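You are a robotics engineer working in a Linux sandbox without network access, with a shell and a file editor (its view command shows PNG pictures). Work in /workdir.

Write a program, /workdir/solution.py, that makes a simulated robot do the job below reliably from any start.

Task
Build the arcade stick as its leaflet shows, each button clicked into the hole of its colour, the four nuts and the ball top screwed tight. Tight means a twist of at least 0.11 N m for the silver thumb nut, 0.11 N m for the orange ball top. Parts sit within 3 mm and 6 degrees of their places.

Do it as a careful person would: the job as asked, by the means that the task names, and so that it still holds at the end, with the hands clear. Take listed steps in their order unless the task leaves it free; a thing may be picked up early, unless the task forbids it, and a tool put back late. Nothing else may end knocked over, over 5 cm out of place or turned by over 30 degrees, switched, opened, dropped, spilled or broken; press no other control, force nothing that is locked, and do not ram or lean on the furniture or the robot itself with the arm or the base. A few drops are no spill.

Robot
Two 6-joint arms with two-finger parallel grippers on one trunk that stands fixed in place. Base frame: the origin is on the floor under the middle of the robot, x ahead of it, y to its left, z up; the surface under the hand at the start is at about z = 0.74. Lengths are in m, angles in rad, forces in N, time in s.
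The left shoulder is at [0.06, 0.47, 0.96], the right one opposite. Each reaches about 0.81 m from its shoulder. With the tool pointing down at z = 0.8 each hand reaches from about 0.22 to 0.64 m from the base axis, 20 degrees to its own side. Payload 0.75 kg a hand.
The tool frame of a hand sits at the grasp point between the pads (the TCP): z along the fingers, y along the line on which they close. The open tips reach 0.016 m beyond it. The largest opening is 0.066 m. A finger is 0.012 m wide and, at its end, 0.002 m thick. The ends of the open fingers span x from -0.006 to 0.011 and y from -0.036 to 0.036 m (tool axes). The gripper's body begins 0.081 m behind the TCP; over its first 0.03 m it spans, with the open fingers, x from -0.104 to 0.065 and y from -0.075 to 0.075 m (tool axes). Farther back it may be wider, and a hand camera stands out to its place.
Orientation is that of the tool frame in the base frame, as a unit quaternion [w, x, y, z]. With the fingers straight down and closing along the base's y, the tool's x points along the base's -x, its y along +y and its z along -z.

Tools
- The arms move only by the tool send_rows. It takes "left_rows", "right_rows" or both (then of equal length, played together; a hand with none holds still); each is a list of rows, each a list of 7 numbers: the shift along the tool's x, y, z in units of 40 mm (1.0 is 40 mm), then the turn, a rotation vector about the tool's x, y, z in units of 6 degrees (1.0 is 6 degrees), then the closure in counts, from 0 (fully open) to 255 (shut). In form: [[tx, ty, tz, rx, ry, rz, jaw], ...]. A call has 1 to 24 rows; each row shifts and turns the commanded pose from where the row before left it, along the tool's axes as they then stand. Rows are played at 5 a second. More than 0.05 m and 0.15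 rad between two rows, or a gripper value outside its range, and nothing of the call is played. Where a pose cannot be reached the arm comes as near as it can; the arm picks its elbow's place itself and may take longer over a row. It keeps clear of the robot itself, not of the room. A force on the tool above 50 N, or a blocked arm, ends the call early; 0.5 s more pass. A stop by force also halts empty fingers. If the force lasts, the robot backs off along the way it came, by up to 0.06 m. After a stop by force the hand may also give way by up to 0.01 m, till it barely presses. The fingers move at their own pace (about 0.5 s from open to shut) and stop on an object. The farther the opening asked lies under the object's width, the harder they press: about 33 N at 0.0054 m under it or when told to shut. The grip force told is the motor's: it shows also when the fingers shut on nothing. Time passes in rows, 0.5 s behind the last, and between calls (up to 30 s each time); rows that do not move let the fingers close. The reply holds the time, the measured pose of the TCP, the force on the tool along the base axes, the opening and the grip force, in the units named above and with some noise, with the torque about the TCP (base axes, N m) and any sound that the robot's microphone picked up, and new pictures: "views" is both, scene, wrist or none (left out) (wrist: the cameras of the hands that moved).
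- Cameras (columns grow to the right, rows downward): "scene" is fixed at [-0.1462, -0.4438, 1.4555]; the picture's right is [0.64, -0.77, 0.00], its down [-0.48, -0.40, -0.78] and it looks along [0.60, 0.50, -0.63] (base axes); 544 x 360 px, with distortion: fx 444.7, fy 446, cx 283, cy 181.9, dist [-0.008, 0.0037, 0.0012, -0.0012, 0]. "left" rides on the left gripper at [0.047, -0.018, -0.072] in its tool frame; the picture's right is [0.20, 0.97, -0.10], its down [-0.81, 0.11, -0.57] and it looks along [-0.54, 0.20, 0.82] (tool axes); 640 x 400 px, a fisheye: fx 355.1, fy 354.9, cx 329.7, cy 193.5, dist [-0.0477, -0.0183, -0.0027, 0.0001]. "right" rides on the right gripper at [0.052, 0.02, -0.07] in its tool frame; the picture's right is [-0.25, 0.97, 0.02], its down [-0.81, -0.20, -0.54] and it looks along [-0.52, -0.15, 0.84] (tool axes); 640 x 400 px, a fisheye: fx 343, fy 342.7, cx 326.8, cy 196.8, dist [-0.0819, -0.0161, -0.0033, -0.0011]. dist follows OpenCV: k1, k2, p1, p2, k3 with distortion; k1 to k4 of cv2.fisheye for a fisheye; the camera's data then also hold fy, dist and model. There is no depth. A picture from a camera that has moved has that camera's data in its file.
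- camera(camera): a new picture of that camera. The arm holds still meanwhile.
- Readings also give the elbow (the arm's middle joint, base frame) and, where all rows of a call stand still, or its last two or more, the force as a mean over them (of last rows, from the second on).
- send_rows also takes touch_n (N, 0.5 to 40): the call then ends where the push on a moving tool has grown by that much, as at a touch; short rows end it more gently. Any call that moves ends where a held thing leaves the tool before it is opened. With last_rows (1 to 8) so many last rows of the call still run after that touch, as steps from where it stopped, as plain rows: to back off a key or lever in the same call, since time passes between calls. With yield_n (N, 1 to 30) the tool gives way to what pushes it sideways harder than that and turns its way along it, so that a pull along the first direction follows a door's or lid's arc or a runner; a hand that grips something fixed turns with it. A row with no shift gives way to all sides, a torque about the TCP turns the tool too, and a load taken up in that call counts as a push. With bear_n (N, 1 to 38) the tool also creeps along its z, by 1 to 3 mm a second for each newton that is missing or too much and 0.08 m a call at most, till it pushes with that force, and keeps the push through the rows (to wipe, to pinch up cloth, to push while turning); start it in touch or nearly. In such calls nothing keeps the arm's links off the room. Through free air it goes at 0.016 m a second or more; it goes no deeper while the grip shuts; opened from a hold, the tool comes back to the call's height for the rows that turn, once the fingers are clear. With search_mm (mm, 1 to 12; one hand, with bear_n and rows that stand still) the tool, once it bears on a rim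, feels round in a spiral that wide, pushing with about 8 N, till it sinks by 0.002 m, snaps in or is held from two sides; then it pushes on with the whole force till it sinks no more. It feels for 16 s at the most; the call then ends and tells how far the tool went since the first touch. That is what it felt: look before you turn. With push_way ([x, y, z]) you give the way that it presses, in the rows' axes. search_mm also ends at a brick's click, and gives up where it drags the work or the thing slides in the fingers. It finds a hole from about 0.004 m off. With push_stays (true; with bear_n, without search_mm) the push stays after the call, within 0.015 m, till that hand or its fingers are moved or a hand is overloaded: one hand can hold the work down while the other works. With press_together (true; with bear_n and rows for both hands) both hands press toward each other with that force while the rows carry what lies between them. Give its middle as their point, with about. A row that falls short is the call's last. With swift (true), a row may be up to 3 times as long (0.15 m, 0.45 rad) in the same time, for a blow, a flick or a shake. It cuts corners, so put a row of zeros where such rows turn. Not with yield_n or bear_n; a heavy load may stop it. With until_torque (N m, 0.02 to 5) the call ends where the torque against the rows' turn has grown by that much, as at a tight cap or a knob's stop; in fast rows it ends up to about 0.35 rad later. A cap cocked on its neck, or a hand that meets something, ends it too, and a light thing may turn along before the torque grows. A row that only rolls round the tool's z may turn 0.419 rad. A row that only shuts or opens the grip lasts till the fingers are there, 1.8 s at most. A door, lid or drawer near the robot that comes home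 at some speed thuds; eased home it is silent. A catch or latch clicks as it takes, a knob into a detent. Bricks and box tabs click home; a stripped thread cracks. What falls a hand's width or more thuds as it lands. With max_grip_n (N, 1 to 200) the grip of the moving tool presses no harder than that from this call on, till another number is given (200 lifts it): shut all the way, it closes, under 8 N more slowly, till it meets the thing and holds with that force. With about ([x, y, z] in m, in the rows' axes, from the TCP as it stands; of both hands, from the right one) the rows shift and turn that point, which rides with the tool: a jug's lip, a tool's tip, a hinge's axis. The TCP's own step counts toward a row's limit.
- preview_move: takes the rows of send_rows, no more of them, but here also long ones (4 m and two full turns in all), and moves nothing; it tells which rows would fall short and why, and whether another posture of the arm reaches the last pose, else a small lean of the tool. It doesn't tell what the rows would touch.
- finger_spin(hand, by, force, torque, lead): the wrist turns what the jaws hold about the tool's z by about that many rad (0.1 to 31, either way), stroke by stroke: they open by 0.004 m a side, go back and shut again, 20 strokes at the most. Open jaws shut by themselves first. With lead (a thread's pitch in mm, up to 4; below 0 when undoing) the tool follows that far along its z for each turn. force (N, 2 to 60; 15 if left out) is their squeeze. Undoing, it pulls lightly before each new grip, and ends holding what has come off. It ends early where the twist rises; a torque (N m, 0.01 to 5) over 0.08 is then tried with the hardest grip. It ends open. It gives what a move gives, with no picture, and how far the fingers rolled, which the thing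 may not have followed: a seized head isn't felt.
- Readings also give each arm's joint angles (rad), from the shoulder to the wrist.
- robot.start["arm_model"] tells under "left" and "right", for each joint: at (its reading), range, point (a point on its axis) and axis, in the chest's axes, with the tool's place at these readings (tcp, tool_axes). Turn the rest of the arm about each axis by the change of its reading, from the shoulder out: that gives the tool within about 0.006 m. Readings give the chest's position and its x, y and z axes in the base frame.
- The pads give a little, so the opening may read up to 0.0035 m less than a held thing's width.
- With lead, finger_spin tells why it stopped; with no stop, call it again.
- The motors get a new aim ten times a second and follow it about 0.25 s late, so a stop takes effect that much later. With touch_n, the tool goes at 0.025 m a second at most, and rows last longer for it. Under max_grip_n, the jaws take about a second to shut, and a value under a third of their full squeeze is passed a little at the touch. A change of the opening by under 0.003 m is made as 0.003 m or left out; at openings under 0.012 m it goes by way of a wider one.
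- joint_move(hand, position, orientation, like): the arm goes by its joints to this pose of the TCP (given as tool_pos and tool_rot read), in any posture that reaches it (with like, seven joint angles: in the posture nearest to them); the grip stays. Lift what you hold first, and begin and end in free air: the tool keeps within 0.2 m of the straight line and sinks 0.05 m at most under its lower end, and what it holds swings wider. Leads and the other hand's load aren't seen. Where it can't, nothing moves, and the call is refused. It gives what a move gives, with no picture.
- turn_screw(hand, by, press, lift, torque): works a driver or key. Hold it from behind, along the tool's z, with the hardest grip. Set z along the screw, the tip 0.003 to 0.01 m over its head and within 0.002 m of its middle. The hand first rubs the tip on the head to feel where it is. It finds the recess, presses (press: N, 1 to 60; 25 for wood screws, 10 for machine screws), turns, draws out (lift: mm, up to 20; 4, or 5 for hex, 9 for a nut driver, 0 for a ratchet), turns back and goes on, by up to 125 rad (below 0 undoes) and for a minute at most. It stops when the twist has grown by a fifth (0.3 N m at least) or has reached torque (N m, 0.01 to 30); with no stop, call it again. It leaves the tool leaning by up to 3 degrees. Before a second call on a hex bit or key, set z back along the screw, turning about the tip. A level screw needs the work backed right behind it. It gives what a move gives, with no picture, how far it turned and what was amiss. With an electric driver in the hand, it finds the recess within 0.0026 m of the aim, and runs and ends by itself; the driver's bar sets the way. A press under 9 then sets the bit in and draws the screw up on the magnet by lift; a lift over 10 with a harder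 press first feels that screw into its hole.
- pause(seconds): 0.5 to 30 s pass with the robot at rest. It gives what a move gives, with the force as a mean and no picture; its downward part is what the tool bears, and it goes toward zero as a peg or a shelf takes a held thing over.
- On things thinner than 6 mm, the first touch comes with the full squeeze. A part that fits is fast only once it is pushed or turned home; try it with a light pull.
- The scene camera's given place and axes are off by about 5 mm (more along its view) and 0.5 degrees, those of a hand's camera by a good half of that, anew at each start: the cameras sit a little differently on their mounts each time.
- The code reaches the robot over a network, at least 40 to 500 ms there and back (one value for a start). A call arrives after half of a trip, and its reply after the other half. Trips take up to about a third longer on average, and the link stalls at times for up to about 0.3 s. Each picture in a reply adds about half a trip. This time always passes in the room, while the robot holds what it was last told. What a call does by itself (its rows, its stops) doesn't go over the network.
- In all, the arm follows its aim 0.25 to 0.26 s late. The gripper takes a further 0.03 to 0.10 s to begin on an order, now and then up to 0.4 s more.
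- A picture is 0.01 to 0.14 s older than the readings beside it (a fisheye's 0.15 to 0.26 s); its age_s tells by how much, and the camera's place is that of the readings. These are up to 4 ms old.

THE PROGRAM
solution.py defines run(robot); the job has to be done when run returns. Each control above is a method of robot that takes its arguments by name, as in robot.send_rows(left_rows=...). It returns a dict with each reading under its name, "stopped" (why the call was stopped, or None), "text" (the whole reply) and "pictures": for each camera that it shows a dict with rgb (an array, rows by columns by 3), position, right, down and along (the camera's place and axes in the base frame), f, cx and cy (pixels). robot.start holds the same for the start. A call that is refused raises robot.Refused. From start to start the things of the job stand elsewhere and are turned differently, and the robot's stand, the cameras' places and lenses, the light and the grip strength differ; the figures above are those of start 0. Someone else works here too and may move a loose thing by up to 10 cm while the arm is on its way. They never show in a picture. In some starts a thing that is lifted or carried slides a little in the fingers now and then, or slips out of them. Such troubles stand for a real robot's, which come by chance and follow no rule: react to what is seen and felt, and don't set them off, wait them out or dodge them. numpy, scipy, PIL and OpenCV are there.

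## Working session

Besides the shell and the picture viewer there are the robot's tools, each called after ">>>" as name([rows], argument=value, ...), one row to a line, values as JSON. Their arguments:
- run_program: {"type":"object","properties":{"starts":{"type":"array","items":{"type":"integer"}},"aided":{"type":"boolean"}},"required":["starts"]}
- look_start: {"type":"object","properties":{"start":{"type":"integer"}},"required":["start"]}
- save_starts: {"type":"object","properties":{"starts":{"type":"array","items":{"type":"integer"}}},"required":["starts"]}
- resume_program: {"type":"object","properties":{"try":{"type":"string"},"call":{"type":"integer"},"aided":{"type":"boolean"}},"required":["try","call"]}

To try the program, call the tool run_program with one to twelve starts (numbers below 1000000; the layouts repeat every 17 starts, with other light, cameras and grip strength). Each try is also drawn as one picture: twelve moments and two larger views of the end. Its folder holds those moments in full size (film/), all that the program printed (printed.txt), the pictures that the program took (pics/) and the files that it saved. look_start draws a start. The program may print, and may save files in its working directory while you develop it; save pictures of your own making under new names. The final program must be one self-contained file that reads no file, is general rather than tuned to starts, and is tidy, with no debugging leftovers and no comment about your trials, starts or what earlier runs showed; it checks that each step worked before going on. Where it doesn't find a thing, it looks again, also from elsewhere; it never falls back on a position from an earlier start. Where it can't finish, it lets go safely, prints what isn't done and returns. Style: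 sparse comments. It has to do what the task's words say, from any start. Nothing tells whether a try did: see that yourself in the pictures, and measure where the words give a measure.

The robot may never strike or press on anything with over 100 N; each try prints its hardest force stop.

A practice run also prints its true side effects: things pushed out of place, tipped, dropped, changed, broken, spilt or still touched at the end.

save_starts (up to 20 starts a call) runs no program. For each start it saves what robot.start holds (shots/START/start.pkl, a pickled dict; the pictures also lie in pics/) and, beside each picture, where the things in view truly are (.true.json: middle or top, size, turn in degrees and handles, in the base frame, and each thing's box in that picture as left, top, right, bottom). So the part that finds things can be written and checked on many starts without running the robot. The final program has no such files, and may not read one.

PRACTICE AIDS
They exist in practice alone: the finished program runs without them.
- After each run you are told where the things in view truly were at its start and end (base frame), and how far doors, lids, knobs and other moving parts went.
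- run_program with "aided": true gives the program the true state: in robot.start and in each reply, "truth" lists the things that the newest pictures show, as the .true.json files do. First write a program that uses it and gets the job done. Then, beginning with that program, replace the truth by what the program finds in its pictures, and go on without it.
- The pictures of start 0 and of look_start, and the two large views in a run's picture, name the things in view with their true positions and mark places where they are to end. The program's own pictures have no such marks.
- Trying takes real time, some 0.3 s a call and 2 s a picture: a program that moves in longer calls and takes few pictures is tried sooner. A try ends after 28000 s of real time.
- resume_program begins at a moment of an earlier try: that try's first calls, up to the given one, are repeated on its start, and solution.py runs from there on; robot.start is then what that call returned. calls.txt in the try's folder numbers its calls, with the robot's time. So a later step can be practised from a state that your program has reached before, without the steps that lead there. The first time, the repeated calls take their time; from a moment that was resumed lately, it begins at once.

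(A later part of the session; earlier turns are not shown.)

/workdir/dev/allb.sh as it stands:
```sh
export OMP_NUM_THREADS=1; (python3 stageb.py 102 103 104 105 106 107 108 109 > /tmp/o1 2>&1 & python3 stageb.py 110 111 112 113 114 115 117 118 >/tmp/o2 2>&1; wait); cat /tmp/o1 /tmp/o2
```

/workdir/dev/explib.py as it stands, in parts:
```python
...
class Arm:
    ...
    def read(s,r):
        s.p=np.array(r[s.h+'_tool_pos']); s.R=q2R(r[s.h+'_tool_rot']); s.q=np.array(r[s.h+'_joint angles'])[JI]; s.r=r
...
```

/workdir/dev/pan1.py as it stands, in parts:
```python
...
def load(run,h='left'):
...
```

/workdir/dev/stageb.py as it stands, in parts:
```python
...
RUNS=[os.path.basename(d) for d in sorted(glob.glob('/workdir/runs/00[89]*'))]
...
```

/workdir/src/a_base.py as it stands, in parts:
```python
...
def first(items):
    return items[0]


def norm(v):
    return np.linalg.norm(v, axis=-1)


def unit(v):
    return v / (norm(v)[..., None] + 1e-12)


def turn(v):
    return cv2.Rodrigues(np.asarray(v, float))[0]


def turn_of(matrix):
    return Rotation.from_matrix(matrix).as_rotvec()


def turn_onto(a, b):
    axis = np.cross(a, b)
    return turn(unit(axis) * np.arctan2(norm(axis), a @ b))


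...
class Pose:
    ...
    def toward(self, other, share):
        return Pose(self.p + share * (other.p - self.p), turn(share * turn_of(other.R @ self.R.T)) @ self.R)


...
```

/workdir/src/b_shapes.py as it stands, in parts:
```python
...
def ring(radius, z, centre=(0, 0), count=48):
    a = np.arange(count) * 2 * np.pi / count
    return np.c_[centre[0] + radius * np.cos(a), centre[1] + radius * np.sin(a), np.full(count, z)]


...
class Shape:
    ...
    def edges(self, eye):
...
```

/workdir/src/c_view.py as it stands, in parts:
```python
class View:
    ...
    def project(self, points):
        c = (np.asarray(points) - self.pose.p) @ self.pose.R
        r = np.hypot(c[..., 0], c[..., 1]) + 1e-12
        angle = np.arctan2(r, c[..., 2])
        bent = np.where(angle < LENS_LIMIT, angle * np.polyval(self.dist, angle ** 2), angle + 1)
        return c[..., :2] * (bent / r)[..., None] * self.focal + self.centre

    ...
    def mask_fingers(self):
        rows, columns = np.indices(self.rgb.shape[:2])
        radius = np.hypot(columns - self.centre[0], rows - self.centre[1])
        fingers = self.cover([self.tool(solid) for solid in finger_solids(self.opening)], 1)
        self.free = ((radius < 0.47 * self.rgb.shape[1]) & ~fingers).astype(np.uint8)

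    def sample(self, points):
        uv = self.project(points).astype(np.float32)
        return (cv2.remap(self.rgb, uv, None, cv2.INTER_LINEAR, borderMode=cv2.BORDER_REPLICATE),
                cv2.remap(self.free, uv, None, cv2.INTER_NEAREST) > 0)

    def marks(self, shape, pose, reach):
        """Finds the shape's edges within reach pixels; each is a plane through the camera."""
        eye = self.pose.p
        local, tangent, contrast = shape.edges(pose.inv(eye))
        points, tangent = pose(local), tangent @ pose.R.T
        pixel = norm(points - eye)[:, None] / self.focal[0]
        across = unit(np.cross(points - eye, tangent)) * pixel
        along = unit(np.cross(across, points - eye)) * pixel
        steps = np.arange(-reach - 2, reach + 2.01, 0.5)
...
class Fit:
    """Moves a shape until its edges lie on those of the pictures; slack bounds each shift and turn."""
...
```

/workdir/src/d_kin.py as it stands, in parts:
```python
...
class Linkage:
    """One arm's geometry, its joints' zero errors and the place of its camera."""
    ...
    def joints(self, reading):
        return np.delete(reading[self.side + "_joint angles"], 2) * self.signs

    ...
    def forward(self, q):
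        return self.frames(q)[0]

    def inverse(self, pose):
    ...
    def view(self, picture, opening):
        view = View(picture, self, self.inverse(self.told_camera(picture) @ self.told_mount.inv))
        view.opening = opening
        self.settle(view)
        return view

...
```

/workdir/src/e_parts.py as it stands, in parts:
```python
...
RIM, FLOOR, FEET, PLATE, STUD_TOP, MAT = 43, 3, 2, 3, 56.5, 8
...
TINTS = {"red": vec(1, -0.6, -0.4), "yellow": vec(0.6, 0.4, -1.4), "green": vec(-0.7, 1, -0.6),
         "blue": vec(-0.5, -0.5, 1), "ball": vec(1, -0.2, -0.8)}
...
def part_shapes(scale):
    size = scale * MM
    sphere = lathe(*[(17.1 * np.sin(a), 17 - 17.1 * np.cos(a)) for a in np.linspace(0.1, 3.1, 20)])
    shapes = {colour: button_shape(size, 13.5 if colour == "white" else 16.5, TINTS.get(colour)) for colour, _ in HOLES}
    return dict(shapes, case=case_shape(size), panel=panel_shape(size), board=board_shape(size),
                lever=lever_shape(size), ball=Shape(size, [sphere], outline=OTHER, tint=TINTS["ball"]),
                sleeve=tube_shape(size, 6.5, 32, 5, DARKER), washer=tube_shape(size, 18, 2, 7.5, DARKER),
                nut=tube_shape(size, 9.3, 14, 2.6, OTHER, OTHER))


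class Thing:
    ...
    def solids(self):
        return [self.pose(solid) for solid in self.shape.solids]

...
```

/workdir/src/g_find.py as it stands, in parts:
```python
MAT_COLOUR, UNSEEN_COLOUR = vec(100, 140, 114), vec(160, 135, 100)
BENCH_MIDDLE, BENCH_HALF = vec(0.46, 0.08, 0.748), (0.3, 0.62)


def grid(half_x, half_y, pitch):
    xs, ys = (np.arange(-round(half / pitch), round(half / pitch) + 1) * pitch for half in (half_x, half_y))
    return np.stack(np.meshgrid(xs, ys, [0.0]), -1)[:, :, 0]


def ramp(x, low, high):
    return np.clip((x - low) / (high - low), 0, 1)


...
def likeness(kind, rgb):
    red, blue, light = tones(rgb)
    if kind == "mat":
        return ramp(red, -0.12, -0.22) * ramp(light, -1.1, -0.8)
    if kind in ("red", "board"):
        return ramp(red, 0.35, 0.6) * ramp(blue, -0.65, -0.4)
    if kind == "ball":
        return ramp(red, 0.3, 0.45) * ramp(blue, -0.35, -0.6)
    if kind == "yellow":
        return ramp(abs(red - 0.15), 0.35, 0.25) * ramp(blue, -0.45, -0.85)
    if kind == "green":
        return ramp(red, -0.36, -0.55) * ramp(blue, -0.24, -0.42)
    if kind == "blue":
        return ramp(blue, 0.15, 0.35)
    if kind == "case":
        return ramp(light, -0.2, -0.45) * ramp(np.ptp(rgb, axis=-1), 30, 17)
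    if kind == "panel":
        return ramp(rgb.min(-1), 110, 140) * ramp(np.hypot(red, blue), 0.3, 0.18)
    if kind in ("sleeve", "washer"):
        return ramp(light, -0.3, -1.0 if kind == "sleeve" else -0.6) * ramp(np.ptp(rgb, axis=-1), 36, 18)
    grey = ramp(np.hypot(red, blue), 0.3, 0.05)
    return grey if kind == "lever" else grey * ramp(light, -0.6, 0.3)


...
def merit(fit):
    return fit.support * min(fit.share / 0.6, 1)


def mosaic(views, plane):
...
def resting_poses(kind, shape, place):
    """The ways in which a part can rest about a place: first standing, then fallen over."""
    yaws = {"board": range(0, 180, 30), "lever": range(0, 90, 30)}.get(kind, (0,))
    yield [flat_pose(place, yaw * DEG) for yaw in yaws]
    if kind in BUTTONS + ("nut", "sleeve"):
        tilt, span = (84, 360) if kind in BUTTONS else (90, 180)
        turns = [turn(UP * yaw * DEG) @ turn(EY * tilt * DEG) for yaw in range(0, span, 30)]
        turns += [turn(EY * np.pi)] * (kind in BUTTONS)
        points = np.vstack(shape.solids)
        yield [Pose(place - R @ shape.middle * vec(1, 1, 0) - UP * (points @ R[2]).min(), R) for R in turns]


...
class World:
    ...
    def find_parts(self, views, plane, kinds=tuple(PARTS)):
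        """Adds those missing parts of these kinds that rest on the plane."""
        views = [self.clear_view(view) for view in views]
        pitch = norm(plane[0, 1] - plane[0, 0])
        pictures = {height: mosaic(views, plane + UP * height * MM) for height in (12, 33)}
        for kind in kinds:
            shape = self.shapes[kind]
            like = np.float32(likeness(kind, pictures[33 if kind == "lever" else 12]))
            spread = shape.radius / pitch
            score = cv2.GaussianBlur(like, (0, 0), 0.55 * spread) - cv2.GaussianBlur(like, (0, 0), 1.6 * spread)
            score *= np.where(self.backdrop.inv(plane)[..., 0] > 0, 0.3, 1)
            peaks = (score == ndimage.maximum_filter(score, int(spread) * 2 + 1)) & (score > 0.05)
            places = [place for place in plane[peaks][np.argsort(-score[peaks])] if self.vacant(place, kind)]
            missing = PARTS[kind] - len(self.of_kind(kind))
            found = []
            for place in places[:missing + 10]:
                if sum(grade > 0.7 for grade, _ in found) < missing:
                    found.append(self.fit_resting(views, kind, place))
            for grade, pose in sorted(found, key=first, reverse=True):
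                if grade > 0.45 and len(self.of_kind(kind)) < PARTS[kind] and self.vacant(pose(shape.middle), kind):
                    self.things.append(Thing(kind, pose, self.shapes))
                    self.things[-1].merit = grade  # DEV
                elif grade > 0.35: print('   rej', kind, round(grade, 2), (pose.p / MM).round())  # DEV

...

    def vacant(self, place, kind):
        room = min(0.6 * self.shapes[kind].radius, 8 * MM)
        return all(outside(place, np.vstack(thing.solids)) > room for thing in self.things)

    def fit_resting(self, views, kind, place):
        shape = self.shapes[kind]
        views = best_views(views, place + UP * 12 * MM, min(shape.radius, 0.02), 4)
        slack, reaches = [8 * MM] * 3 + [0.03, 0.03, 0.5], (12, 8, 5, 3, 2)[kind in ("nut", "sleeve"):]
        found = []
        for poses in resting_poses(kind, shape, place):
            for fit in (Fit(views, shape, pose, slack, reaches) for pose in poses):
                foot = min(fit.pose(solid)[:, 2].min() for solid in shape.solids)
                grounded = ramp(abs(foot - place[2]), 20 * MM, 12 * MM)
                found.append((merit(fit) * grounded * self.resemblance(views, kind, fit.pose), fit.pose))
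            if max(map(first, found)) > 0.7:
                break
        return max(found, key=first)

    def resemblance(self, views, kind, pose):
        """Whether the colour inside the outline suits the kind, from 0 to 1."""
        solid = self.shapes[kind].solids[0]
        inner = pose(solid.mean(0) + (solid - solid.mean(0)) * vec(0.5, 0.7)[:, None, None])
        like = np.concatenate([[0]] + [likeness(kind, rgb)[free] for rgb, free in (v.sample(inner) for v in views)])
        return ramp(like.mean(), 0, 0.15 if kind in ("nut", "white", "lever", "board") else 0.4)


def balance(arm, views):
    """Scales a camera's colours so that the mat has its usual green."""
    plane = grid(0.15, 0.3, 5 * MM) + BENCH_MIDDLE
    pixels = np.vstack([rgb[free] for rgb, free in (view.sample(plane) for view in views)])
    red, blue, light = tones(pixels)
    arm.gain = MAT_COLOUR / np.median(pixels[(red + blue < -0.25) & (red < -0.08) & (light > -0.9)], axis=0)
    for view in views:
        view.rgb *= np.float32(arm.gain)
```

View /workdir/v/a.png

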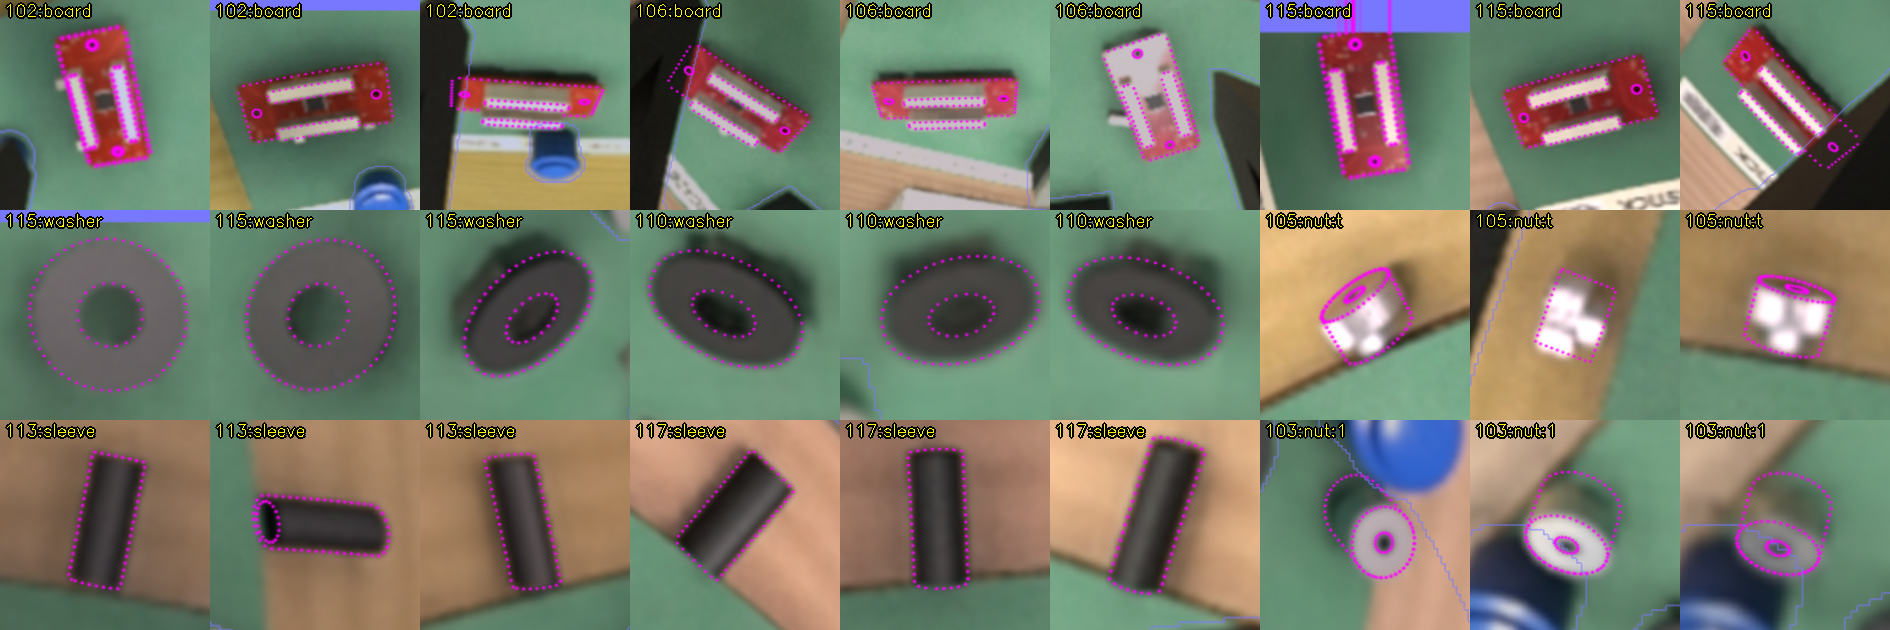

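```bash
cd /workdir; python3 - <<'E'
s=open('src/c_view.py').read()
s=s.replace('''    def sample(self, points):
        uv = self.project(points).astype(np.float32)
''','''    def sample(self, points):
        return self.pixels(self.project(points))

    def pixels(self, uv):
        uv = np.float32(uv)
''')
s=s.replace('''    def marks(self, shape''','''    def agreement(self, shape, pose, shifts, width):
        """How many of the shape's edge points show an edge, for each shift of its pose."""
        eye, middle = self.pose.p, pose(shape.middle)
        local, tangent, contrast = (part[::2] for part in shape.edges(pose.inv(eye)))
        across = unit(np.cross(pose(local) - eye, tangent @ pose.R.T)) * width
        slide = (self.project(middle + shifts) - self.project(middle))[:, None]
        (inner, free), (outer, also) = (self.pixels(self.project(pose(local) + way * across) + slide) for way in (-1, 1))
        change = outer - inner
        strength = np.where(contrast.any(1), (change * contrast).sum(-1), norm(change) / 1.7).clip(0)
        return np.where(free & also, strength / (strength + 25), 0.25).mean(1)

    def marks(self, shape''')
s+='''

def scan(views, shape, poses, shifts, width):
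    """Each pose at its best shift, the most promising first."""
    scores = [sum(view.agreement(shape, pose, shifts, width) for view in views) for pose in poses]
    ranked = sorted(zip(scores, poses), key=lambda item: -item[0].max())
    return [pose + shifts[score.argmax()] for score, pose in ranked]
'''
open('src/c_view.py','w').write(s)
s=open('src/e_parts.py').read().replace("18, 2, 7.5, DARKER)","18, 2, 7.5, OTHER)"); open('src/e_parts.py','w').write(s)
s=open('src/g_find.py').read()
s=s.replace('{"board": range(0, 180, 30), "lever": range(0, 90, 30)}','{"board": range(0, 180, 10), "lever": range(0, 90, 10)}').replace("range(0, span, 30)]","range(0, span, 20)]")
a=s.index("        slack, reaches = [8"); b=s.index("    def resemblance")
s=s[:a]+'''        pitch = max(shape.radius / 10, 1.8 * MM)
        shifts = (grid(6 * pitch, 6 * pitch, pitch) + UP * vec(-MAT, 0, MAT)[:, None, None, None] * self.size).reshape(-1, 3)
        found = [(0, None)]
        for poses in resting_poses(kind, shape, place) if views else ():
            for pose in scan(views, shape, poses, shifts, 0.8 * pitch)[:2]:
                fit = Fit(views, shape, pose, [4 * MM] * 3 + [0.03, 0.03, 0.3], (6, 4, 2))
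                found.append((merit(fit) * self.resemblance(views, kind, fit.pose), fit.pose))
            if max(map(first, found)) > 0.7:
                break
        return max(found, key=first)

'''+s[b:]
a=s.index("    def resemblance"); b=s.index("def balance")
s=s[:a]+'''    def resemblance(self, views, kind, pose):
        """About 1 where the kind's colour fills the outline and does not go on beyond it."""
        shape = self.shapes[kind]
        solid = shape.solids[0]
        inner = pose(solid.mean(0) + (solid - solid.mean(0)) * vec(0.5, 0.7)[:, None, None])
        around = (ring(max(shape.radius, shape.height / 2) + 8 * MM, 0) + pose(shape.middle))[None]
        filled = np.concatenate([[0]] + [likeness(kind, rgb)[free] for rgb, free in (v.sample(inner) for v in views)])
        beyond = np.percentile(likeness(kind, mosaic(views, around)), 85) if kind in ("nut", "white", "sleeve") else 0.3
        return ramp(filled.mean(), 0, 0.4 if kind in TINTS else 0.15) * (1.2 - 0.4 * ramp(beyond, 0.15, 0.45))


'''+s[b:]
s=s.replace("if sum(grade > 0.7 for","if sum(grade > 0.8 for").replace("if max(map(first, found)) > 0.7:","if max(map(first, found)) > 0.8:")
open('src/g_find.py','w').write(s)
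E
cd dev; sed -i 's/elif grade > 0.35/elif grade > 0.45/' ../src/g_find.py; time bash allb.sh
```

```text
102 (True, True) 20 0.991 -4 -192 [-2.5   0.17  0.79] [0.38 0.38 0.39] -0.8 [] [] 7 10
103 (True, True) 20 0.963 -13 -189 [-4.59  3.54  2.84] [1.11 0.49 0.29] -0.5 [('MISS', 'nut', [0.359, 0.019, 0.75], 0)] [('washer', 0.65)] 8 9
104 (True, True) 20 0.957 2 -187 [1.86 0.35 0.39] [0.51 0.57 0.37] -0.5 [] [] 8 8
105 (True, True) 20 0.931 -7 -184 [2.69 0.86 0.23] [0.72 0.82 0.76] -0.2 [('nut', 1, 90), ('blue', 85, 84)] [('nut', 0.54)] 8 8
106 (True, True) 20 0.930 -13 -183 [0.96 1.99 1.76] [0.24 0.34 0.42] -0.3 [] [] 8 8
107 (True, True) 20 0.998 -12 -194 [ 0.62 -1.24 -0.78] [1.3  0.92 0.44] -0.8 [] [] 8 9
108 (True, True) 20 0.976 -7 -192 [-4.81 -3.34  1.75] [0.79 0.68 0.26] -0.6 [('green', 85, 84)] [] 8 8
109 (True, True) 20 0.985 2 -193 [0.58 4.5  2.09] [1.23 0.44 0.52] -0.9 [] [] 8 8
110 (True, True) 20 0.998 -4 -194 [0.13 3.18 1.1 ] [3.37 1.34 0.38] -0.9 [] [] 8 7
111 (True, True) 20 0.959 -13 -186 [-4.72 -0.83  0.26] [0.42 0.44 0.27] -1.4 [] [('washer', 0.59)] 7 9
   rej white 0.53 [268.  95. 737.]
   rej white 0.51 [630. -75. 748.]
112 (True, True) 20 0.966 7 -188 [1.01 4.05 1.2 ] [1.17 0.56 0.33] -0.5 [] [('washer', 0.65)] 8 9
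113 (True, True) 19 0.926 7 -181 [-0.19  1.88  0.98] [2.   0.98 2.9 ] -0.3 [('MISS', 'sleeve', [0.263, 0.165, 0.739], 90), ('red', 85, 84), ('green', 83, 84)] [] 7 10
114 (True, True) 20 0.964 -4 -186 [-1.57  0.48 -0.93] [0.67 0.63 0.4 ] -0.9 [] [] 7 7
115 (True, True) 19 0.934 -14 -184 [ 4.45 -0.17  1.52] [0.55 0.43 0.57] -0.6 [('MISS', 'washer', [0.394, 0.002, 0.753], 0)] [] 8 8
117 (True, True) 20 0.959 -8 -187 [3.05 2.66 0.85] [2.52 1.37 0.3 ] -0.4 [('MISS', 'sleeve', [0.293, -0.024, 0.743], 90)] [('sleeve', 0.45)] 8 8
118 (True, True) 20 0.990 2 -199 [-5.98  1.1   2.29] [1.14 0.72 0.33] -0.6 [] [] 8 8
real	2m17.205s
user	4m24.343s
sys	0m3.585s
```

```bash
cd /workdir; python3 - <<'E'
s=open('src/g_find.py').read()
s=s.replace('''        return ramp(light, -0.3, -1.0 if kind == "sleeve" else -0.6) * ramp(np.ptp(rgb, axis=-1), 36, 18)''','''        dark = ramp(light, -0.3, -1.0) if kind == "sleeve" else ramp(light, 0, -0.4)
        return dark * ramp(np.ptp(rgb, axis=-1), 30, 14)''')
s=s.replace('''np.where(self.backdrop.inv(plane)[..., 0] > 0, 0.3, 1)''','''np.where(on_bench, 1, 0.3)''').replace('''        for kind in kinds:
''','''        on_bench = abs(self.backdrop.inv(plane)[..., 0] + BENCH_DEPTH * self.size / 2) < BENCH_DEPTH * self.size / 2
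        for kind in kinds:
''').replace('''(0.3, 0.62)\n''','''(0.3, 0.62)\nBENCH_DEPTH = 440\n''').replace("score > 0.05","score > 0.03")
open('src/g_find.py','w').write(s)
E
cd dev; export OMP_NUM_THREADS=1; python3 stageb.py 103 113 & python3 stageb.py 115 117; wait; python3 - <<'E'
from stageb import *
S,A,V,W=pickle.load(open('/tmp/b103.pkl','rb'))
print([(t.kind,(t.middle/MM).round().tolist(),round(float(t.merit),2)) for t in W.things[2:] if t.kind in('nut','white','blue','washer')]); print([t['centre'] for t in S['truth'] if 'nut' in t['name']])
E
```

```text
115 (True, True) 20 0.934 -14 -183 [ 4.63 -0.12  1.73] [0.54 0.45 0.55] -0.6 [] [] 8 8
103 (True, True) 20 0.963 -13 -189 [-4.59  3.54  2.84] [1.11 0.49 0.29] -0.5 [('MISS', 'nut', [0.359, 0.019, 0.75], 0)] [('washer', 0.65)] 8 9
   rej sleeve 0.63 [ 576. -117.  751.]
   rej sleeve 0.45 [154. 176. 758.]
117 (True, True) 20 0.959 -8 -187 [3.02 2.66 0.93] [2.53 1.37 0.3 ] -0.4 [('MISS', 'sleeve', [0.293, -0.024, 0.743], 90)] [] 8 8
   rej sleeve 0.51 [ 668. -328.  738.]
   rej sleeve 0.46 [ 652. -331.  738.]
113 (True, True) 20 0.926 7 -181 [-0.19  1.88  0.99] [2.   0.98 2.9 ] -0.3 [('MISS', 'sleeve', [0.263, 0.165, 0.739], 90), ('red', 85, 84), ('green', 83, 84)] [('sleeve', 0.53)] 7 11
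[('blue', [507.0, -206.0, 760.0], 0.89), ('blue', [348.0, -10.0, 760.0], 0.79), ('washer', [395.0, -4.0, 755.0], 0.65), ('white', [343.0, -233.0, 760.0], 0.96), ('nut', [419.0, -46.0, 752.0], 0.97), ('nut', [436.0, 56.0, 753.0], 0.96), ('nut', [521.0, 143.0, 752.0], 0.95), ('nut', [363.0, 11.0, 769.0], 0.88)]
[[0.424, -0.049, 0.75], [0.359, 0.019, 0.75], [0.526, 0.14, 0.75], [0.442, 0.053, 0.75]]
```

```bash
cd /workdir; python3 - <<'E'
s=open('src/g_find.py').read()
s=s.replace('''        shifts = (grid(6 * pitch, 6 * pitch, pitch) + UP * vec(-MAT, 0, MAT)[:, None, None, None] * self.size).reshape(-1, 3)''','''        levels = (-MAT, 0, MAT) if kind in ("board", "washer") else (-MAT, -MAT / 2, 0)
        shifts = np.vstack([grid(6 * pitch, 6 * pitch, pitch).reshape(-1, 3) + UP * z * self.size for z in levels])''').replace("[4 * MM] * 3 + [0.03, 0.03, 0.3], (6, 4, 2))","[4 * MM, 4 * MM, 1.2 * MM, 0.03, 0.03, 0.3], (6, 4, 2))")
open('src/g_find.py','w').write(s)
E
cd dev; python3 - <<'E'
from stageb import *
for r in(113,117):
    S,A,V,W=pickle.load(open(f'/tmp/b{r}.pkl','rb'))
    for v in V: v.rgb=v.rgb.astype(np.float32)
    W.things=[t for t in W.things if t.kind!='sleeve']; o=W.fit_resting; c=[t['centre'] for t in S['truth'] if 'sleeve' in t['name']][0]
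    def f(views,kind,place):
        g,p=o(views,kind,place); print((place/MM).round(),round(g,2),end=';'); return g,p
    W.fit_resting=f; W.find_parts(V,grid(*BENCH_HALF,2*MM)+vec(*BENCH_MIDDLE[:2],W.level),['sleeve']); print(c,W.backdrop.inv(c)/W.size,mosaic(V,(c+grid(0,.006,.002))).round().ravel())
E
```

```text
[ 672. -326.  742.] 0.51;[ 660. -328.  742.] 0.5;[ 688. -324.  742.] 0.49;[ 512. -526.  742.] 0.19;[ 502. -532.  742.] 0.2;[500. 394. 742.] 0;[470. 390. 742.] 0;[490. 392. 742.] 0;[286. 112. 742.] 0;[180. -22. 742.] 0.26;[ 610. -334.  742.] 0.55;   rej sleeve 0.51 [ 668. -328.  739.]
   rej sleeve 0.5 [ 647. -331.  739.]
   rej sleeve 0.49 [ 681. -326.  740.]
[0.263, 0.165, 0.739] [-419.71  139.72   -3.57] [103.  83.  67.  64.  54.  47.  51.  45.  46.  59.  54.  55.  63.  57.  59.  54.  50.  51.  48.  42.  39.]
[ 578. -112.  745.] 0.63;[584. -92. 745.] 0.65;[160. 178. 745.] 0.34;[196. 116. 745.] 0.3;[160. -40. 745.] 0.48;[160. 316. 745.] 0.11;[ 718. -100.  745.] 0.8;   rej sleeve 0.65 [ 578. -110.  743.]
   rej sleeve 0.63 [ 576. -117.  751.]
   rej sleeve 0.48 [158. -68. 752.]
[0.293, -0.024, 0.743] [-418.44   20.25   -1.17] [124. 100.  85.  62.  51.  45.  55.  52.  50.  66.  64.  62.  67.  64.  63.  54.  51.  51.  45.  40.  37.]
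```

```bash
cd /workdir; python3 - <<'E'
s=open('src/g_find.py').read()
a=s.index("        pictures = {height"); b=s.index("            peaks = (score")
s=s[:a]+'''        pictures = {height: mosaic(views, plane + UP * height * MM) for height in (1, 12, 33)}
        for kind in kinds:
            shape = self.shapes[kind]
            likes = [np.float32(likeness(kind, pictures[height])) for height in ((33,) if kind == "lever" else (1, 12))]
            spread = shape.radius / pitch
            score = np.max([cv2.GaussianBlur(like, (0, 0), 0.55 * spread) - cv2.GaussianBlur(like, (0, 0), 1.6 * spread)
                            for like in likes], axis=0) * np.where(self.on_bench(plane), 1, 0.3)
'''+s[b:]
s=s.replace('''    def vacant(''','''    def on_bench(self, points):
        return abs(self.backdrop.inv(points)[..., 0] / self.size + BENCH_DEPTH / 2) < BENCH_DEPTH / 2

    def vacant(''').replace("BENCH_DEPTH = 440","BENCH_DEPTH = 450")
s=s.replace('''        return ramp(filled.mean(), 0, 0.4 if kind in TINTS else 0.15) * (1.2 - 0.4 * ramp(beyond, 0.15, 0.45))''','''        return (ramp(filled.mean(), 0, 0.4 if kind in TINTS else 0.15) * (1.2 - 0.4 * ramp(beyond, 0.15, 0.45))
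                * (1 if self.on_bench(pose.p) else 0.55))''')
open('src/g_find.py','w').write(s)
E
cd dev; time bash allb.sh
```

```text
102 (True, True) 20 0.992 -4 -192 [-2.46  0.18  0.79] [0.38 0.39 0.39] -0.8 [] [] 8 11
103 (True, True) 20 0.963 -13 -189 [-4.61  3.48  2.84] [1.11 0.5  0.29] -0.5 [('MISS', 'nut', [0.359, 0.019, 0.75], 0)] [('washer', 0.64)] 8 11
104 (True, True) 20 0.957 2 -186 [1.99 0.34 0.48] [0.5  0.54 0.4 ] -0.5 [('blue', 4, 0)] [] 8 10
105 (True, True) 20 0.931 -7 -184 [2.66 0.68 0.76] [0.62 0.91 1.45] -0.7 [('nut', 86, 90), ('blue', 85, 84)] [('nut', 0.55)] 7 10
106 (True, True) 20 0.930 -13 -183 [0.98 1.96 1.75] [0.24 0.34 0.43] -0.3 [] [] 8 10
107 (True, True) 20 0.998 -12 -194 [ 0.52 -1.45 -0.6 ] [1.37 0.94 0.43] -0.7 [] [] 9 12
108 (True, True) 20 0.976 -7 -192 [-4.83 -3.26  1.74] [0.8  0.66 0.24] -0.6 [('green', 85, 84)] [] 8 9
109 (True, True) 20 0.985 2 -193 [0.56 4.49 2.08] [1.21 0.44 0.52] -0.9 [] [] 8 8
110 (True, True) 20 0.999 -4 -194 [0.13 3.16 1.06] [3.36 1.34 0.38] -0.9 [] [] 8 8
111 (True, True) 20 0.959 -13 -187 [-4.79 -0.88  0.13] [0.41 0.43 0.27] -1.4 [] [('washer', 0.59)] 8 10
   rej white 0.48 [270.  80. 751.]
112 (True, True) 20 0.966 7 -188 [1.01 4.03 1.21] [1.15 0.57 0.32] -0.5 [] [('washer', 0.65)] 8 11
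   rej sleeve 0.52 [ 669. -328.  739.]
   rej sleeve 0.5 [ 668. -328.  739.]
113 (True, True) 20 0.926 7 -181 [-0.18  1.63  1.  ] [1.89 0.93 2.81] -0.3 [('sleeve', 89, 90), ('red', 84, 84), ('green', 83, 84)] [] 8 12
114 (True, True) 20 0.965 -4 -186 [-1.53  0.45 -0.73] [0.64 0.64 0.4 ] -0.9 [] [] 8 9
115 (True, True) 20 0.934 -14 -183 [ 4.66 -0.12  1.72] [0.54 0.46 0.55] -0.6 [] [] 8 9
117 (True, True) 20 0.959 -8 -187 [2.92 2.9  0.76] [2.52 1.39 0.34] -0.3 [('sleeve', 90, 90)] [] 9 9
118 (True, True) 20 0.990 2 -199 [-5.9   1.12  2.27] [1.15 0.73 0.34] -0.6 [] [] 7 8
real	2m30.033s
user	4m48.366s
sys	0m4.520s
```

```bash
cd /workdir/dev; cat > t.py <<'E'
from stageb import *
for r in RUNS[::2]+['005_start0']:
    S,L=pickle.load(open(f'../runs/{r}/log.pkl','rb'))
    for h in('left','right'):
        a=Linkage(S,h); ls=[l for l in L if l['h']==h]; Q=np.array([a.joints(l['r']) for l in ls]); C=np.array([a.inverse(Pose(l['cp'],l['cR'])) for l in ls])
        C0=np.array([a.inverse(Pose(l['cp'],l['cR']).toward(Pose(k['cp'],k['cR']),.2)) for k,l in zip(ls,ls[1:])]); d=C[1:]-C0; E=(C-Q)[1:]*1e3; out=[]
        for j in range(6):
            m=(abs(d[:,j])>.012)&(abs(E[:,j])<60); X=np.c_[np.ones(m.sum()),np.sign(d[m,j])]; b=np.linalg.lstsq(X,E[m,j],rcond=None)[0]; out.append(f'{b[0]:5.1f}±{b[1]:4.1f}({np.std(E[m,j]-X@b):3.1f})')
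        print(r[-3:],h[0],*out)
        if r[:3]=='005':
            for j,g in((1,np.sin(Q[1:,1]+.2)),(2,np.sin(Q[1:,1]+Q[1:,2]))):
                for sg in(1,-1):
                    m=sg*d[:,j]>.012; print(j,sg,np.polyfit(g[m],E[m,j],1),end=' ')
            print()
E
python3 t.py
```

```text
102 l   0.5± 4.4(2.7) -17.3± 9.7(3.2)  -9.2± 8.3(2.0)  -0.6± 0.6(2.6)   0.6± 1.7(2.8)  -0.1± 7.8(2.5)
102 r  -2.3± 1.8(2.2) -19.6± 9.5(3.6)  -7.8± 9.1(3.0)   1.6± 1.7(3.9)  -0.2± 2.6(2.7)  -1.9± 7.7(4.4)
104 l   0.5± 2.7(3.2) -16.0± 9.6(3.3) -11.8± 8.5(4.9)  -0.5± 1.2(2.9)   0.3± 3.7(3.7)   0.0± 6.0(2.4)
104 r  -2.0± 4.6(3.5) -22.4± 9.9(6.0)  -3.1±10.4(5.7)  -0.1± 2.9(3.1)  -2.1± 2.2(3.3)  -0.2± 6.4(5.2)
106 l   1.7± 2.0(3.0) -19.8± 7.8(5.7)  -1.2± 7.9(5.7)  -0.7± 2.0(1.9)  -7.1± 2.7(6.0)  -0.9± 3.9(3.7)
106 r  -0.9± 1.5(3.0) -18.4± 8.2(2.4) -10.2±10.1(4.6)   0.6± 2.7(2.4)   1.0± 4.7(5.1)   0.7± 4.8(3.5)
108 l   1.3± 3.3(1.3) -19.3± 8.8(3.8)  -5.1± 9.2(2.6)  -2.6± 2.6(2.7)  -5.4± 3.4(3.2)   2.1± 6.9(2.0)
108 r  -2.4± 2.1(1.5) -19.2±11.0(4.6)  -6.4±11.0(5.9)   0.6± 2.7(1.4)  -0.7± 4.0(3.5)  -1.1± 5.1(3.1)
110 l   2.1± 4.9(3.1) -17.5± 8.9(4.0)  -8.2± 8.8(3.4)  -2.3± 0.9(2.0)  -1.5± 2.6(3.2)   3.8± 8.6(3.4)
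110 r  -2.6± 3.2(2.4) -17.9± 8.8(5.1) -12.4± 5.5(7.6)   0.2± 1.7(2.8)   1.2± 1.5(3.2)  -0.8± 6.5(4.4)
112 l   1.9± 4.4(2.8) -19.4± 9.1(3.5)  -5.9± 8.6(3.4)   0.0± 1.7(2.6)  -2.6± 2.3(3.9)   0.2± 8.6(3.0)
112 r  -1.9± 3.9(3.0) -19.0± 9.7(4.3)  -8.3±11.5(4.2)   2.4± 2.9(2.8)   0.3± 2.4(4.5)  -1.2± 6.4(1.9)
114 l   0.4± 4.4(2.3) -19.5± 8.1(3.5)  -6.4± 9.7(3.5)  -0.1± 0.2(3.2)  -0.9± 1.6(4.0)  -0.7± 9.8(2.2)
114 r  -3.2± 0.6(1.2) -18.2±11.4(3.6) -11.2± 9.5(2.1)   0.2± 0.6(3.0)   1.6± 2.0(2.8)  -1.4± 5.4(3.9)
117 l   1.2± 2.7(2.4) -18.1± 9.3(4.1)  -8.0± 8.2(5.9)  -1.0± 1.7(2.2)  -4.3± 5.8(4.4)  -0.6± 5.7(2.7)
117 r  -1.9± 3.5(3.2) -17.9± 8.7(3.9) -12.1± 7.8(7.3)   0.8± 2.5(1.3)   0.1± 3.7(5.2)  -1.5± 8.2(4.7)
rt0 l  -1.8± 1.9(2.8)  -1.2± 8.1(6.0)  -5.3± 6.9(6.4)  13.9± 0.9(5.9)   3.1± 1.9(5.2)  -7.6± 4.5(5.4)
1 1 [-8.54 12.52] 1 -1 [-23.24  -2.18] 2 1 [-21.62  20.76] 2 -1 [ 46.5  -57.01] 
rt0 r  -0.7± 1.7(5.4)  12.9± 2.4(23.3)  24.6± 4.8(17.5)  -6.8± 2.2(21.0) -36.4± 2.1(26.9)   1.4± 3.5(28.3)
1 1 [-124.75  106.57] 1 -1 [-85.72  50.27] 2 1 [ 55.11 -20.44] 2 -1 [ 223.1  -169.98] 
```

```bash
cd /workdir; cat > src/h_arm.py <<'E'


WIDEST = 0.066
SAG = vec(0, -18, -8, 0, 0, 0) * 1e-3
FRICTION = vec(4, 10, 10, 3, 4, 7) * 1e-3


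class Trouble(Exception):
    """A step did not work out and has to be looked at again."""


class Arm(Linkage):
    """Moves one arm by true poses, aiming beyond them by what its soft joints are learnt to lag."""

    def __init__(self, robot, side):
        super().__init__(robot.start, side)
        self.robot, self.jaw = robot, 0
        self.read(robot.start)
        self.lag = np.c_[SAG, FRICTION]
        self.lag_doubt = np.tile(np.diag([4e-3, 2e-3]) ** 2, (6, 1, 1))
        self.aim, self.in_step = self.q + SAG, False

    def read(self, reply):
        self.q, self.opening = self.joints(reply), reply[self.side + "_width"]
        self.q = self.inverse(Pose(reply[self.side + "_tool_pos"], self.forward(self.q).R))

    @property
    def tool(self):
        return self.forward(self.q + self.offsets)

    def call(self, control, **arguments):
        reply = getattr(self.robot, control)(**arguments)
        self.read(reply)
        return reply

    def send(self, rows, **options):
        return self.call("send_rows", **{self.side + "_rows": [[*map(float, row), self.jaw] for row in rows]}, **options)

    def lose_step(self):
        self.aim, self.in_step = self.q + self.lag[:, 0], False
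        self.lag_doubt[:, 0, 0] += 0.01 ** 2

    def jump(self, goal):
        """Goes there by the joints, after which the robot's own aim is known again."""
        aim = self.inverse(goal) - self.offsets + SAG
        pose = self.forward(aim)
        self.call("joint_move", hand=self.side, position=pose.p.tolist(),
                  orientation=np.roll(Rotation.from_matrix(pose.R).as_quat(), 1).tolist(),
                  like=np.insert(aim * self.signs, 2, 0).tolist())
        self.aim, self.in_step, self.lag[:, 0] = aim, True, SAG

    def course(self, start, goal, pace):
        """Joint angles along a straight line; the roll about the tool is the last joint's own."""
        ends = [self.inverse(pose) - self.offsets for pose in (start, goal)]
        swing = max(norm(turn_of(goal.R @ start.R.T)), abs(ends[1][5] - ends[0][5]))
        count = int(max(norm(goal.p - start.p), 0.3 * swing) / pace) + 1
        course = []
        for share in np.arange(1, count + 1) / count:
            axis = unit(start.axis + share * (goal.axis - start.axis))
            q = self.inverse(Pose(start.p + share * (goal.p - start.p), turn_onto(start.axis, axis) @ start.R))
            course.append(np.r_[(q - self.offsets)[:5], ends[0][5] + share * (ends[1][5] - ends[0][5])])
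        return course

    def rows_to(self, aim):
        aim = np.clip(aim, JOINT_LOW - 0.1, JOINT_HIGH + 0.04)
        step = self.forward(self.aim).inv @ self.forward(aim)
        count = int(max(norm(step.p) / 0.048, norm(turn_of(step.R)) / 0.145)) + 1
        poses = [self.forward(q) for q in np.linspace(self.aim, aim, count + 1)]
        self.aim = aim
        steps = [a.inv @ b for a, b in zip(poses, poses[1:])]
        return [np.r_[step.p / 0.04, turn_of(step.R) / (6 * DEG)] for step in steps]

    def move(self, *goals, pace=0.04, learn=True, **options):
        course = [q for a, b in zip((self.tool,) + goals, goals) for q in self.course(a, b, pace)]
        before, turning, way, rows = self.q, self.q, np.zeros(6), []
        for q in course:
            moved = abs(q - turning) > 4e-4
            way, turning = np.where(moved, np.sign(q - turning), way), np.where(moved, q, turning)
            rows += self.rows_to(q + self.lag[:, 0] + way * self.lag[:, 1])
        for start in range(0, len(rows), 24):
            reply = self.send(rows[start:start + 24], **options)
            if reply["stopped"] or "short" in reply["text"]:
                self.lose_step()
                raise Trouble(f"the {self.side} arm stopped: {reply['stopped'] or 'out of reach'}")
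        if learn:
            self.learn_lag(course[-1] - self.q, way, abs(course[-1] - before)[:5].max())

    def learn_lag(self, shortfall, way, travel):
        self.lag_doubt[:, 0, 0] += (5e-4 + 0.02 * min(travel, 0.3)) ** 2
        self.lag_doubt[:, 1, 1] += 3e-4 ** 2
        effect = np.c_[np.ones(6), way]
        spread = np.einsum("jab,jb->ja", self.lag_doubt, effect)
        gain = spread / ((spread * effect).sum(1) + (8e-4 + 0.02 * min(travel, 0.1)) ** 2)[:, None] * abs(way)[:, None]
        self.lag += gain * np.clip(shortfall, -0.03, 0.03)[:, None]
        self.lag[:, 1] = np.clip(self.lag[:, 1], 0.3 * FRICTION, 2.5 * FRICTION)
        self.lag_doubt -= gain[:, :, None] * spread[:, None, :]

    def grip(self, opening, **options):
        self.jaw = int(np.clip(round(255 * (1 - opening / WIDEST)), 0, 255))
        return self.send([np.zeros(6)], **options)

    def look(self):
        view = self.view(self.robot.camera(camera=self.side)["pictures"][self.side], self.opening)
        view.mask_fingers()
        return view


def hand_pose(point, yaw, lean=0.0):
    """Fingers down, the camera looking along yaw, the tips leaning that way by lean."""
    return Pose(point, turn(UP * yaw) @ turn(EY * (np.pi - lean)))
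E
cat > dev/harness.py <<'E'


import pickle, time, sys
np.set_printoptions(precision=2, suppress=True, linewidth=200)
class Tap:
    def __init__(s, robot):
        s.robot, s.start, s.Refused, s.n = robot, robot.start, robot.Refused, 0
        s.f = open('calls.pkl', 'wb'); s.dump('start', {}, robot.start); s.last = robot.start
    def dump(s, name, kw, r):
        r = dict(r); r['pictures'] = {k: dict(p, rgb=cv2.imencode('.png', np.asarray(p['rgb']), [16, 1])[1]) for k, p in (r.get('pictures') or {}).items()}
        pickle.dump((name, kw, r), s.f); s.f.flush()
    def __getattr__(s, name):
        if name.startswith('__'): raise AttributeError(name)
        def f(**kw):
            s.n += 1
            try: r = getattr(s.robot, name)(**kw)
            except s.Refused as e: s.dump(name, kw, {'refused': str(e)}); raise
            s.dump(name, kw, r)
            if 'clock' in r: s.last = r
            return r
        return f
    def __reduce__(s): return (dict, ())
def extra(r):
    return ' | '.join(l for l in r['text'].split('\n') if not l.startswith(('clock', 'left_', 'right_', 'chest', 'left joints', 'right joints')))
E
cat > mk.py <<'E'
import sys,glob
s=''.join(open(f).read() for f in sorted(glob.glob('/workdir/src/[a-z]_*.py')))
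if len(sys.argv)>1: s+=open('/workdir/dev/harness.py').read()+open(sys.argv[1]).read()+'\n'+'\n'.join(sys.argv[2:])+'\n'
else: s=''.join(l for l in s.splitlines(True) if '# DEV' not in l)
compile(s,'solution.py','exec'); open('/workdir/solution.py','w').write(s)
E
cat > dev/x1.py <<'E'
def run(robot):
    robot=Tap(robot); rng=np.random.default_rng(1); out=[]
    for side,p in(('left',vec(.5,.17,.88)),('right',vec(.36,-.2,.86))):
        a=Arm(robot,side); g=hand_pose(p,0); a.jump(g); print('jump',(a.tool.p-g.p)/MM)
        for i in range(3): a.move(g); print((a.tool.p-g.p)/MM,end='')
        for amp in(4,1.5,.7):
            E=[]
            for i in range(14):
                q0=a.q; g=Pose(a.tool.p,g.R)+rng.normal(0,amp,3)*MM; a.move(g); E.append((a.tool.p-g.p)/MM); out.append((side,amp,q0,a.inverse(g),a.q,a.aim,a.lag.copy()))
            print(amp,np.sqrt(np.mean(np.square(E),0)),a.lag.T*1e3)
        for pace in(.004,.015):
          for i in range(3):
            a.move(g+UP*.02); e0=(a.tool.p-g.p)/MM; a.move(g,pace=pace); e1=(a.tool.p-g.p)/MM; a.call('pause',seconds=1); print(e0,e1,(a.tool.p-g.p)/MM)
        a.jump(hand_pose(vec(.3,.4*np.sign(p[1]),.98),0))
    pickle.dump(out,open('out.pkl','wb'))
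E
python3 mk.py dev/x1.py
```

```text
(no output)
```

>>> run_program(starts=[0], aided=true)

```text
start 0: the program ran to its end; ended at 142 s after 130 calls; force stops 0; side effects: none; picture: runs/010_start0/film.png
truly, at the start (base frame, m): encoder board middle [0.571, -0.243, 0.762], turned 83.0 degrees; lever unit middle [0.647, -0.029, 0.789], turned -78.0 degrees; control panel middle [0.512, 0.344, 0.763], turned -5.0 degrees; shaft sleeve middle [0.394, 0.003, 0.764], turned 1.0 degrees; dust washer middle [0.368, 0.063, 0.757], turned -110.0 degrees; silver thumb nut middle [0.356, 0.27, 0.755], turned 30.0 degrees; silver thumb nut middle [0.312, -0.096, 0.755], turned -94.0 degrees; silver thumb nut middle [0.414, 0.096, 0.755], turned 57.0 degrees; silver thumb nut middle [0.396, 0.18, 0.755], turned -134.0 degrees; red arcade button middle [0.509, -0.362, 0.754], turned -25.0 degrees; red arcade button middle [0.43, -0.105, 0.762], turned -9.0 degrees; yellow arcade button middle [0.338, 0.166, 0.762], turned 128.0 degrees; yellow arcade button middle [0.41, -0.347, 0.754], turned 73.0 degrees; green arcade button middle [0.404, -0.063, 0.762], turned 76.0 degrees; green arcade button middle [0.307, -0.198, 0.762], turned -104.0 degrees; blue arcade button middle [0.45, -0.168, 0.762], turned 100.0 degrees
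truly, at the end (base frame, m): encoder board middle [0.571, -0.243, 0.762], turned 83.0 degrees; lever unit middle [0.647, -0.029, 0.789], turned -78.0 degrees; control panel middle [0.512, 0.344, 0.763], turned -5.0 degrees; shaft sleeve middle [0.394, 0.003, 0.764], turned 1.0 degrees; dust washer middle [0.368, 0.063, 0.757], turned -110.0 degrees; silver thumb nut middle [0.356, 0.27, 0.755], turned 30.0 degrees; silver thumb nut middle [0.312, -0.096, 0.755], turned -94.0 degrees; silver thumb nut middle [0.414, 0.096, 0.755], turned 57.0 degrees; silver thumb nut middle [0.396, 0.18, 0.755], turned -134.0 degrees; red arcade button middle [0.509, -0.362, 0.754], turned -25.0 degrees; red arcade button middle [0.43, -0.105, 0.762], turned -9.0 degrees; yellow arcade button middle [0.338, 0.166, 0.762], turned 128.0 degrees; yellow arcade button middle [0.41, -0.347, 0.754], turned 73.0 degrees; green arcade button middle [0.404, -0.063, 0.762], turned 76.0 degrees; green arcade button middle [0.307, -0.198, 0.762], turned -104.0 degrees; blue arcade button middle [0.45, -0.168, 0.762], turned 100.0 degrees
jump [0.  4.5 2.6]
[ 2.1  0.9 -0.3][-1.7  0.8 -5.4][-2.6  0.4 -3.3]4 [0.74 0.82 1.13] [[  0.16 -22.9   -8.24  -2.18  -0.18   0.55]
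 [  4.47  14.77   9.51   2.58   2.87   4.76]]
1.5 [0.63 0.7  1.1 ] [[ -0.84 -23.1  -10.72   0.14  -0.58  -0.38]
 [  5.86  15.56   7.42   2.27   1.51   5.23]]
0.7 [0.88 0.83 1.34] [[ -1.53 -25.4   -8.3   -0.2    0.94  -0.64]
 [  5.8   16.56   9.72   2.16   4.66   5.23]]
[ 0.37  0.92 23.  ] [-2.03 -0.18 -1.9 ] [-2.03 -0.28 -2.1 ]
[ 0.27 -1.08 22.6 ] [-0.93  0.22 -2.4 ] [-0.93  0.22 -2.4 ]
[ 0.07  0.62 23.1 ] [ 0.27 -0.58 -2.1 ] [ 0.27 -0.58 -2.1 ]
[-0.73 -0.18 21.4 ] [-1.23  0.82 -2.  ] [-1.23  0.82 -2.6 ]
[ 0.37 -0.48 20.5 ] [-0.23  0.22 -0.9 ] [-0.23  0.32 -1.  ]
[-0.23 -0.68 21.2 ] [ 0.87 -0.98 -1.2 ] [ 0.87 -0.98 -1.4 ]
jump [3.7 1.2 7.2]
[-0.4 -0.5 -0. ][ 0.7  0.3 -0.2][1.2 0.6 0.9]4 [0.82 0.93 0.6 ] [[  0.5  -18.99  -8.91  -0.29   0.56   0.86]
 [  3.65  13.13  10.28   1.88   1.86   2.73]]
1.5 [0.76 0.5  0.87] [[ -0.87 -17.13  -9.85  -2.84   2.17   1.78]
 [  4.74  11.48   7.7    1.98   1.47   3.15]]
0.7 [0.82 0.72 0.72] [[ -0.86 -15.96  -9.18  -0.12   0.82   0.96]
 [  4.8   10.9    7.33   0.9    1.34   4.95]]
[-0.83  1.24 18.34] [0.47 0.44 0.84] [0.17 0.74 0.04]
[-0.63 -0.56 19.14] [ 0.47 -0.26  1.24] [ 0.47 -0.26  1.14]
[ 0.27  1.04 20.54] [-0.53  1.34  0.34] [-0.53  1.34  0.24]
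[ 2.07 -0.96 19.94] [ 0.57 -0.96 -0.16] [ 0.47 -1.16 -0.76]
[-0.23 -0.46 19.34] [-0.23 -0.26  0.14] [-0.23 -0.26 -0.66]
[-0.53 -0.46 18.74] [-0.03  0.04  0.34] [0.07 0.14 0.04]
```

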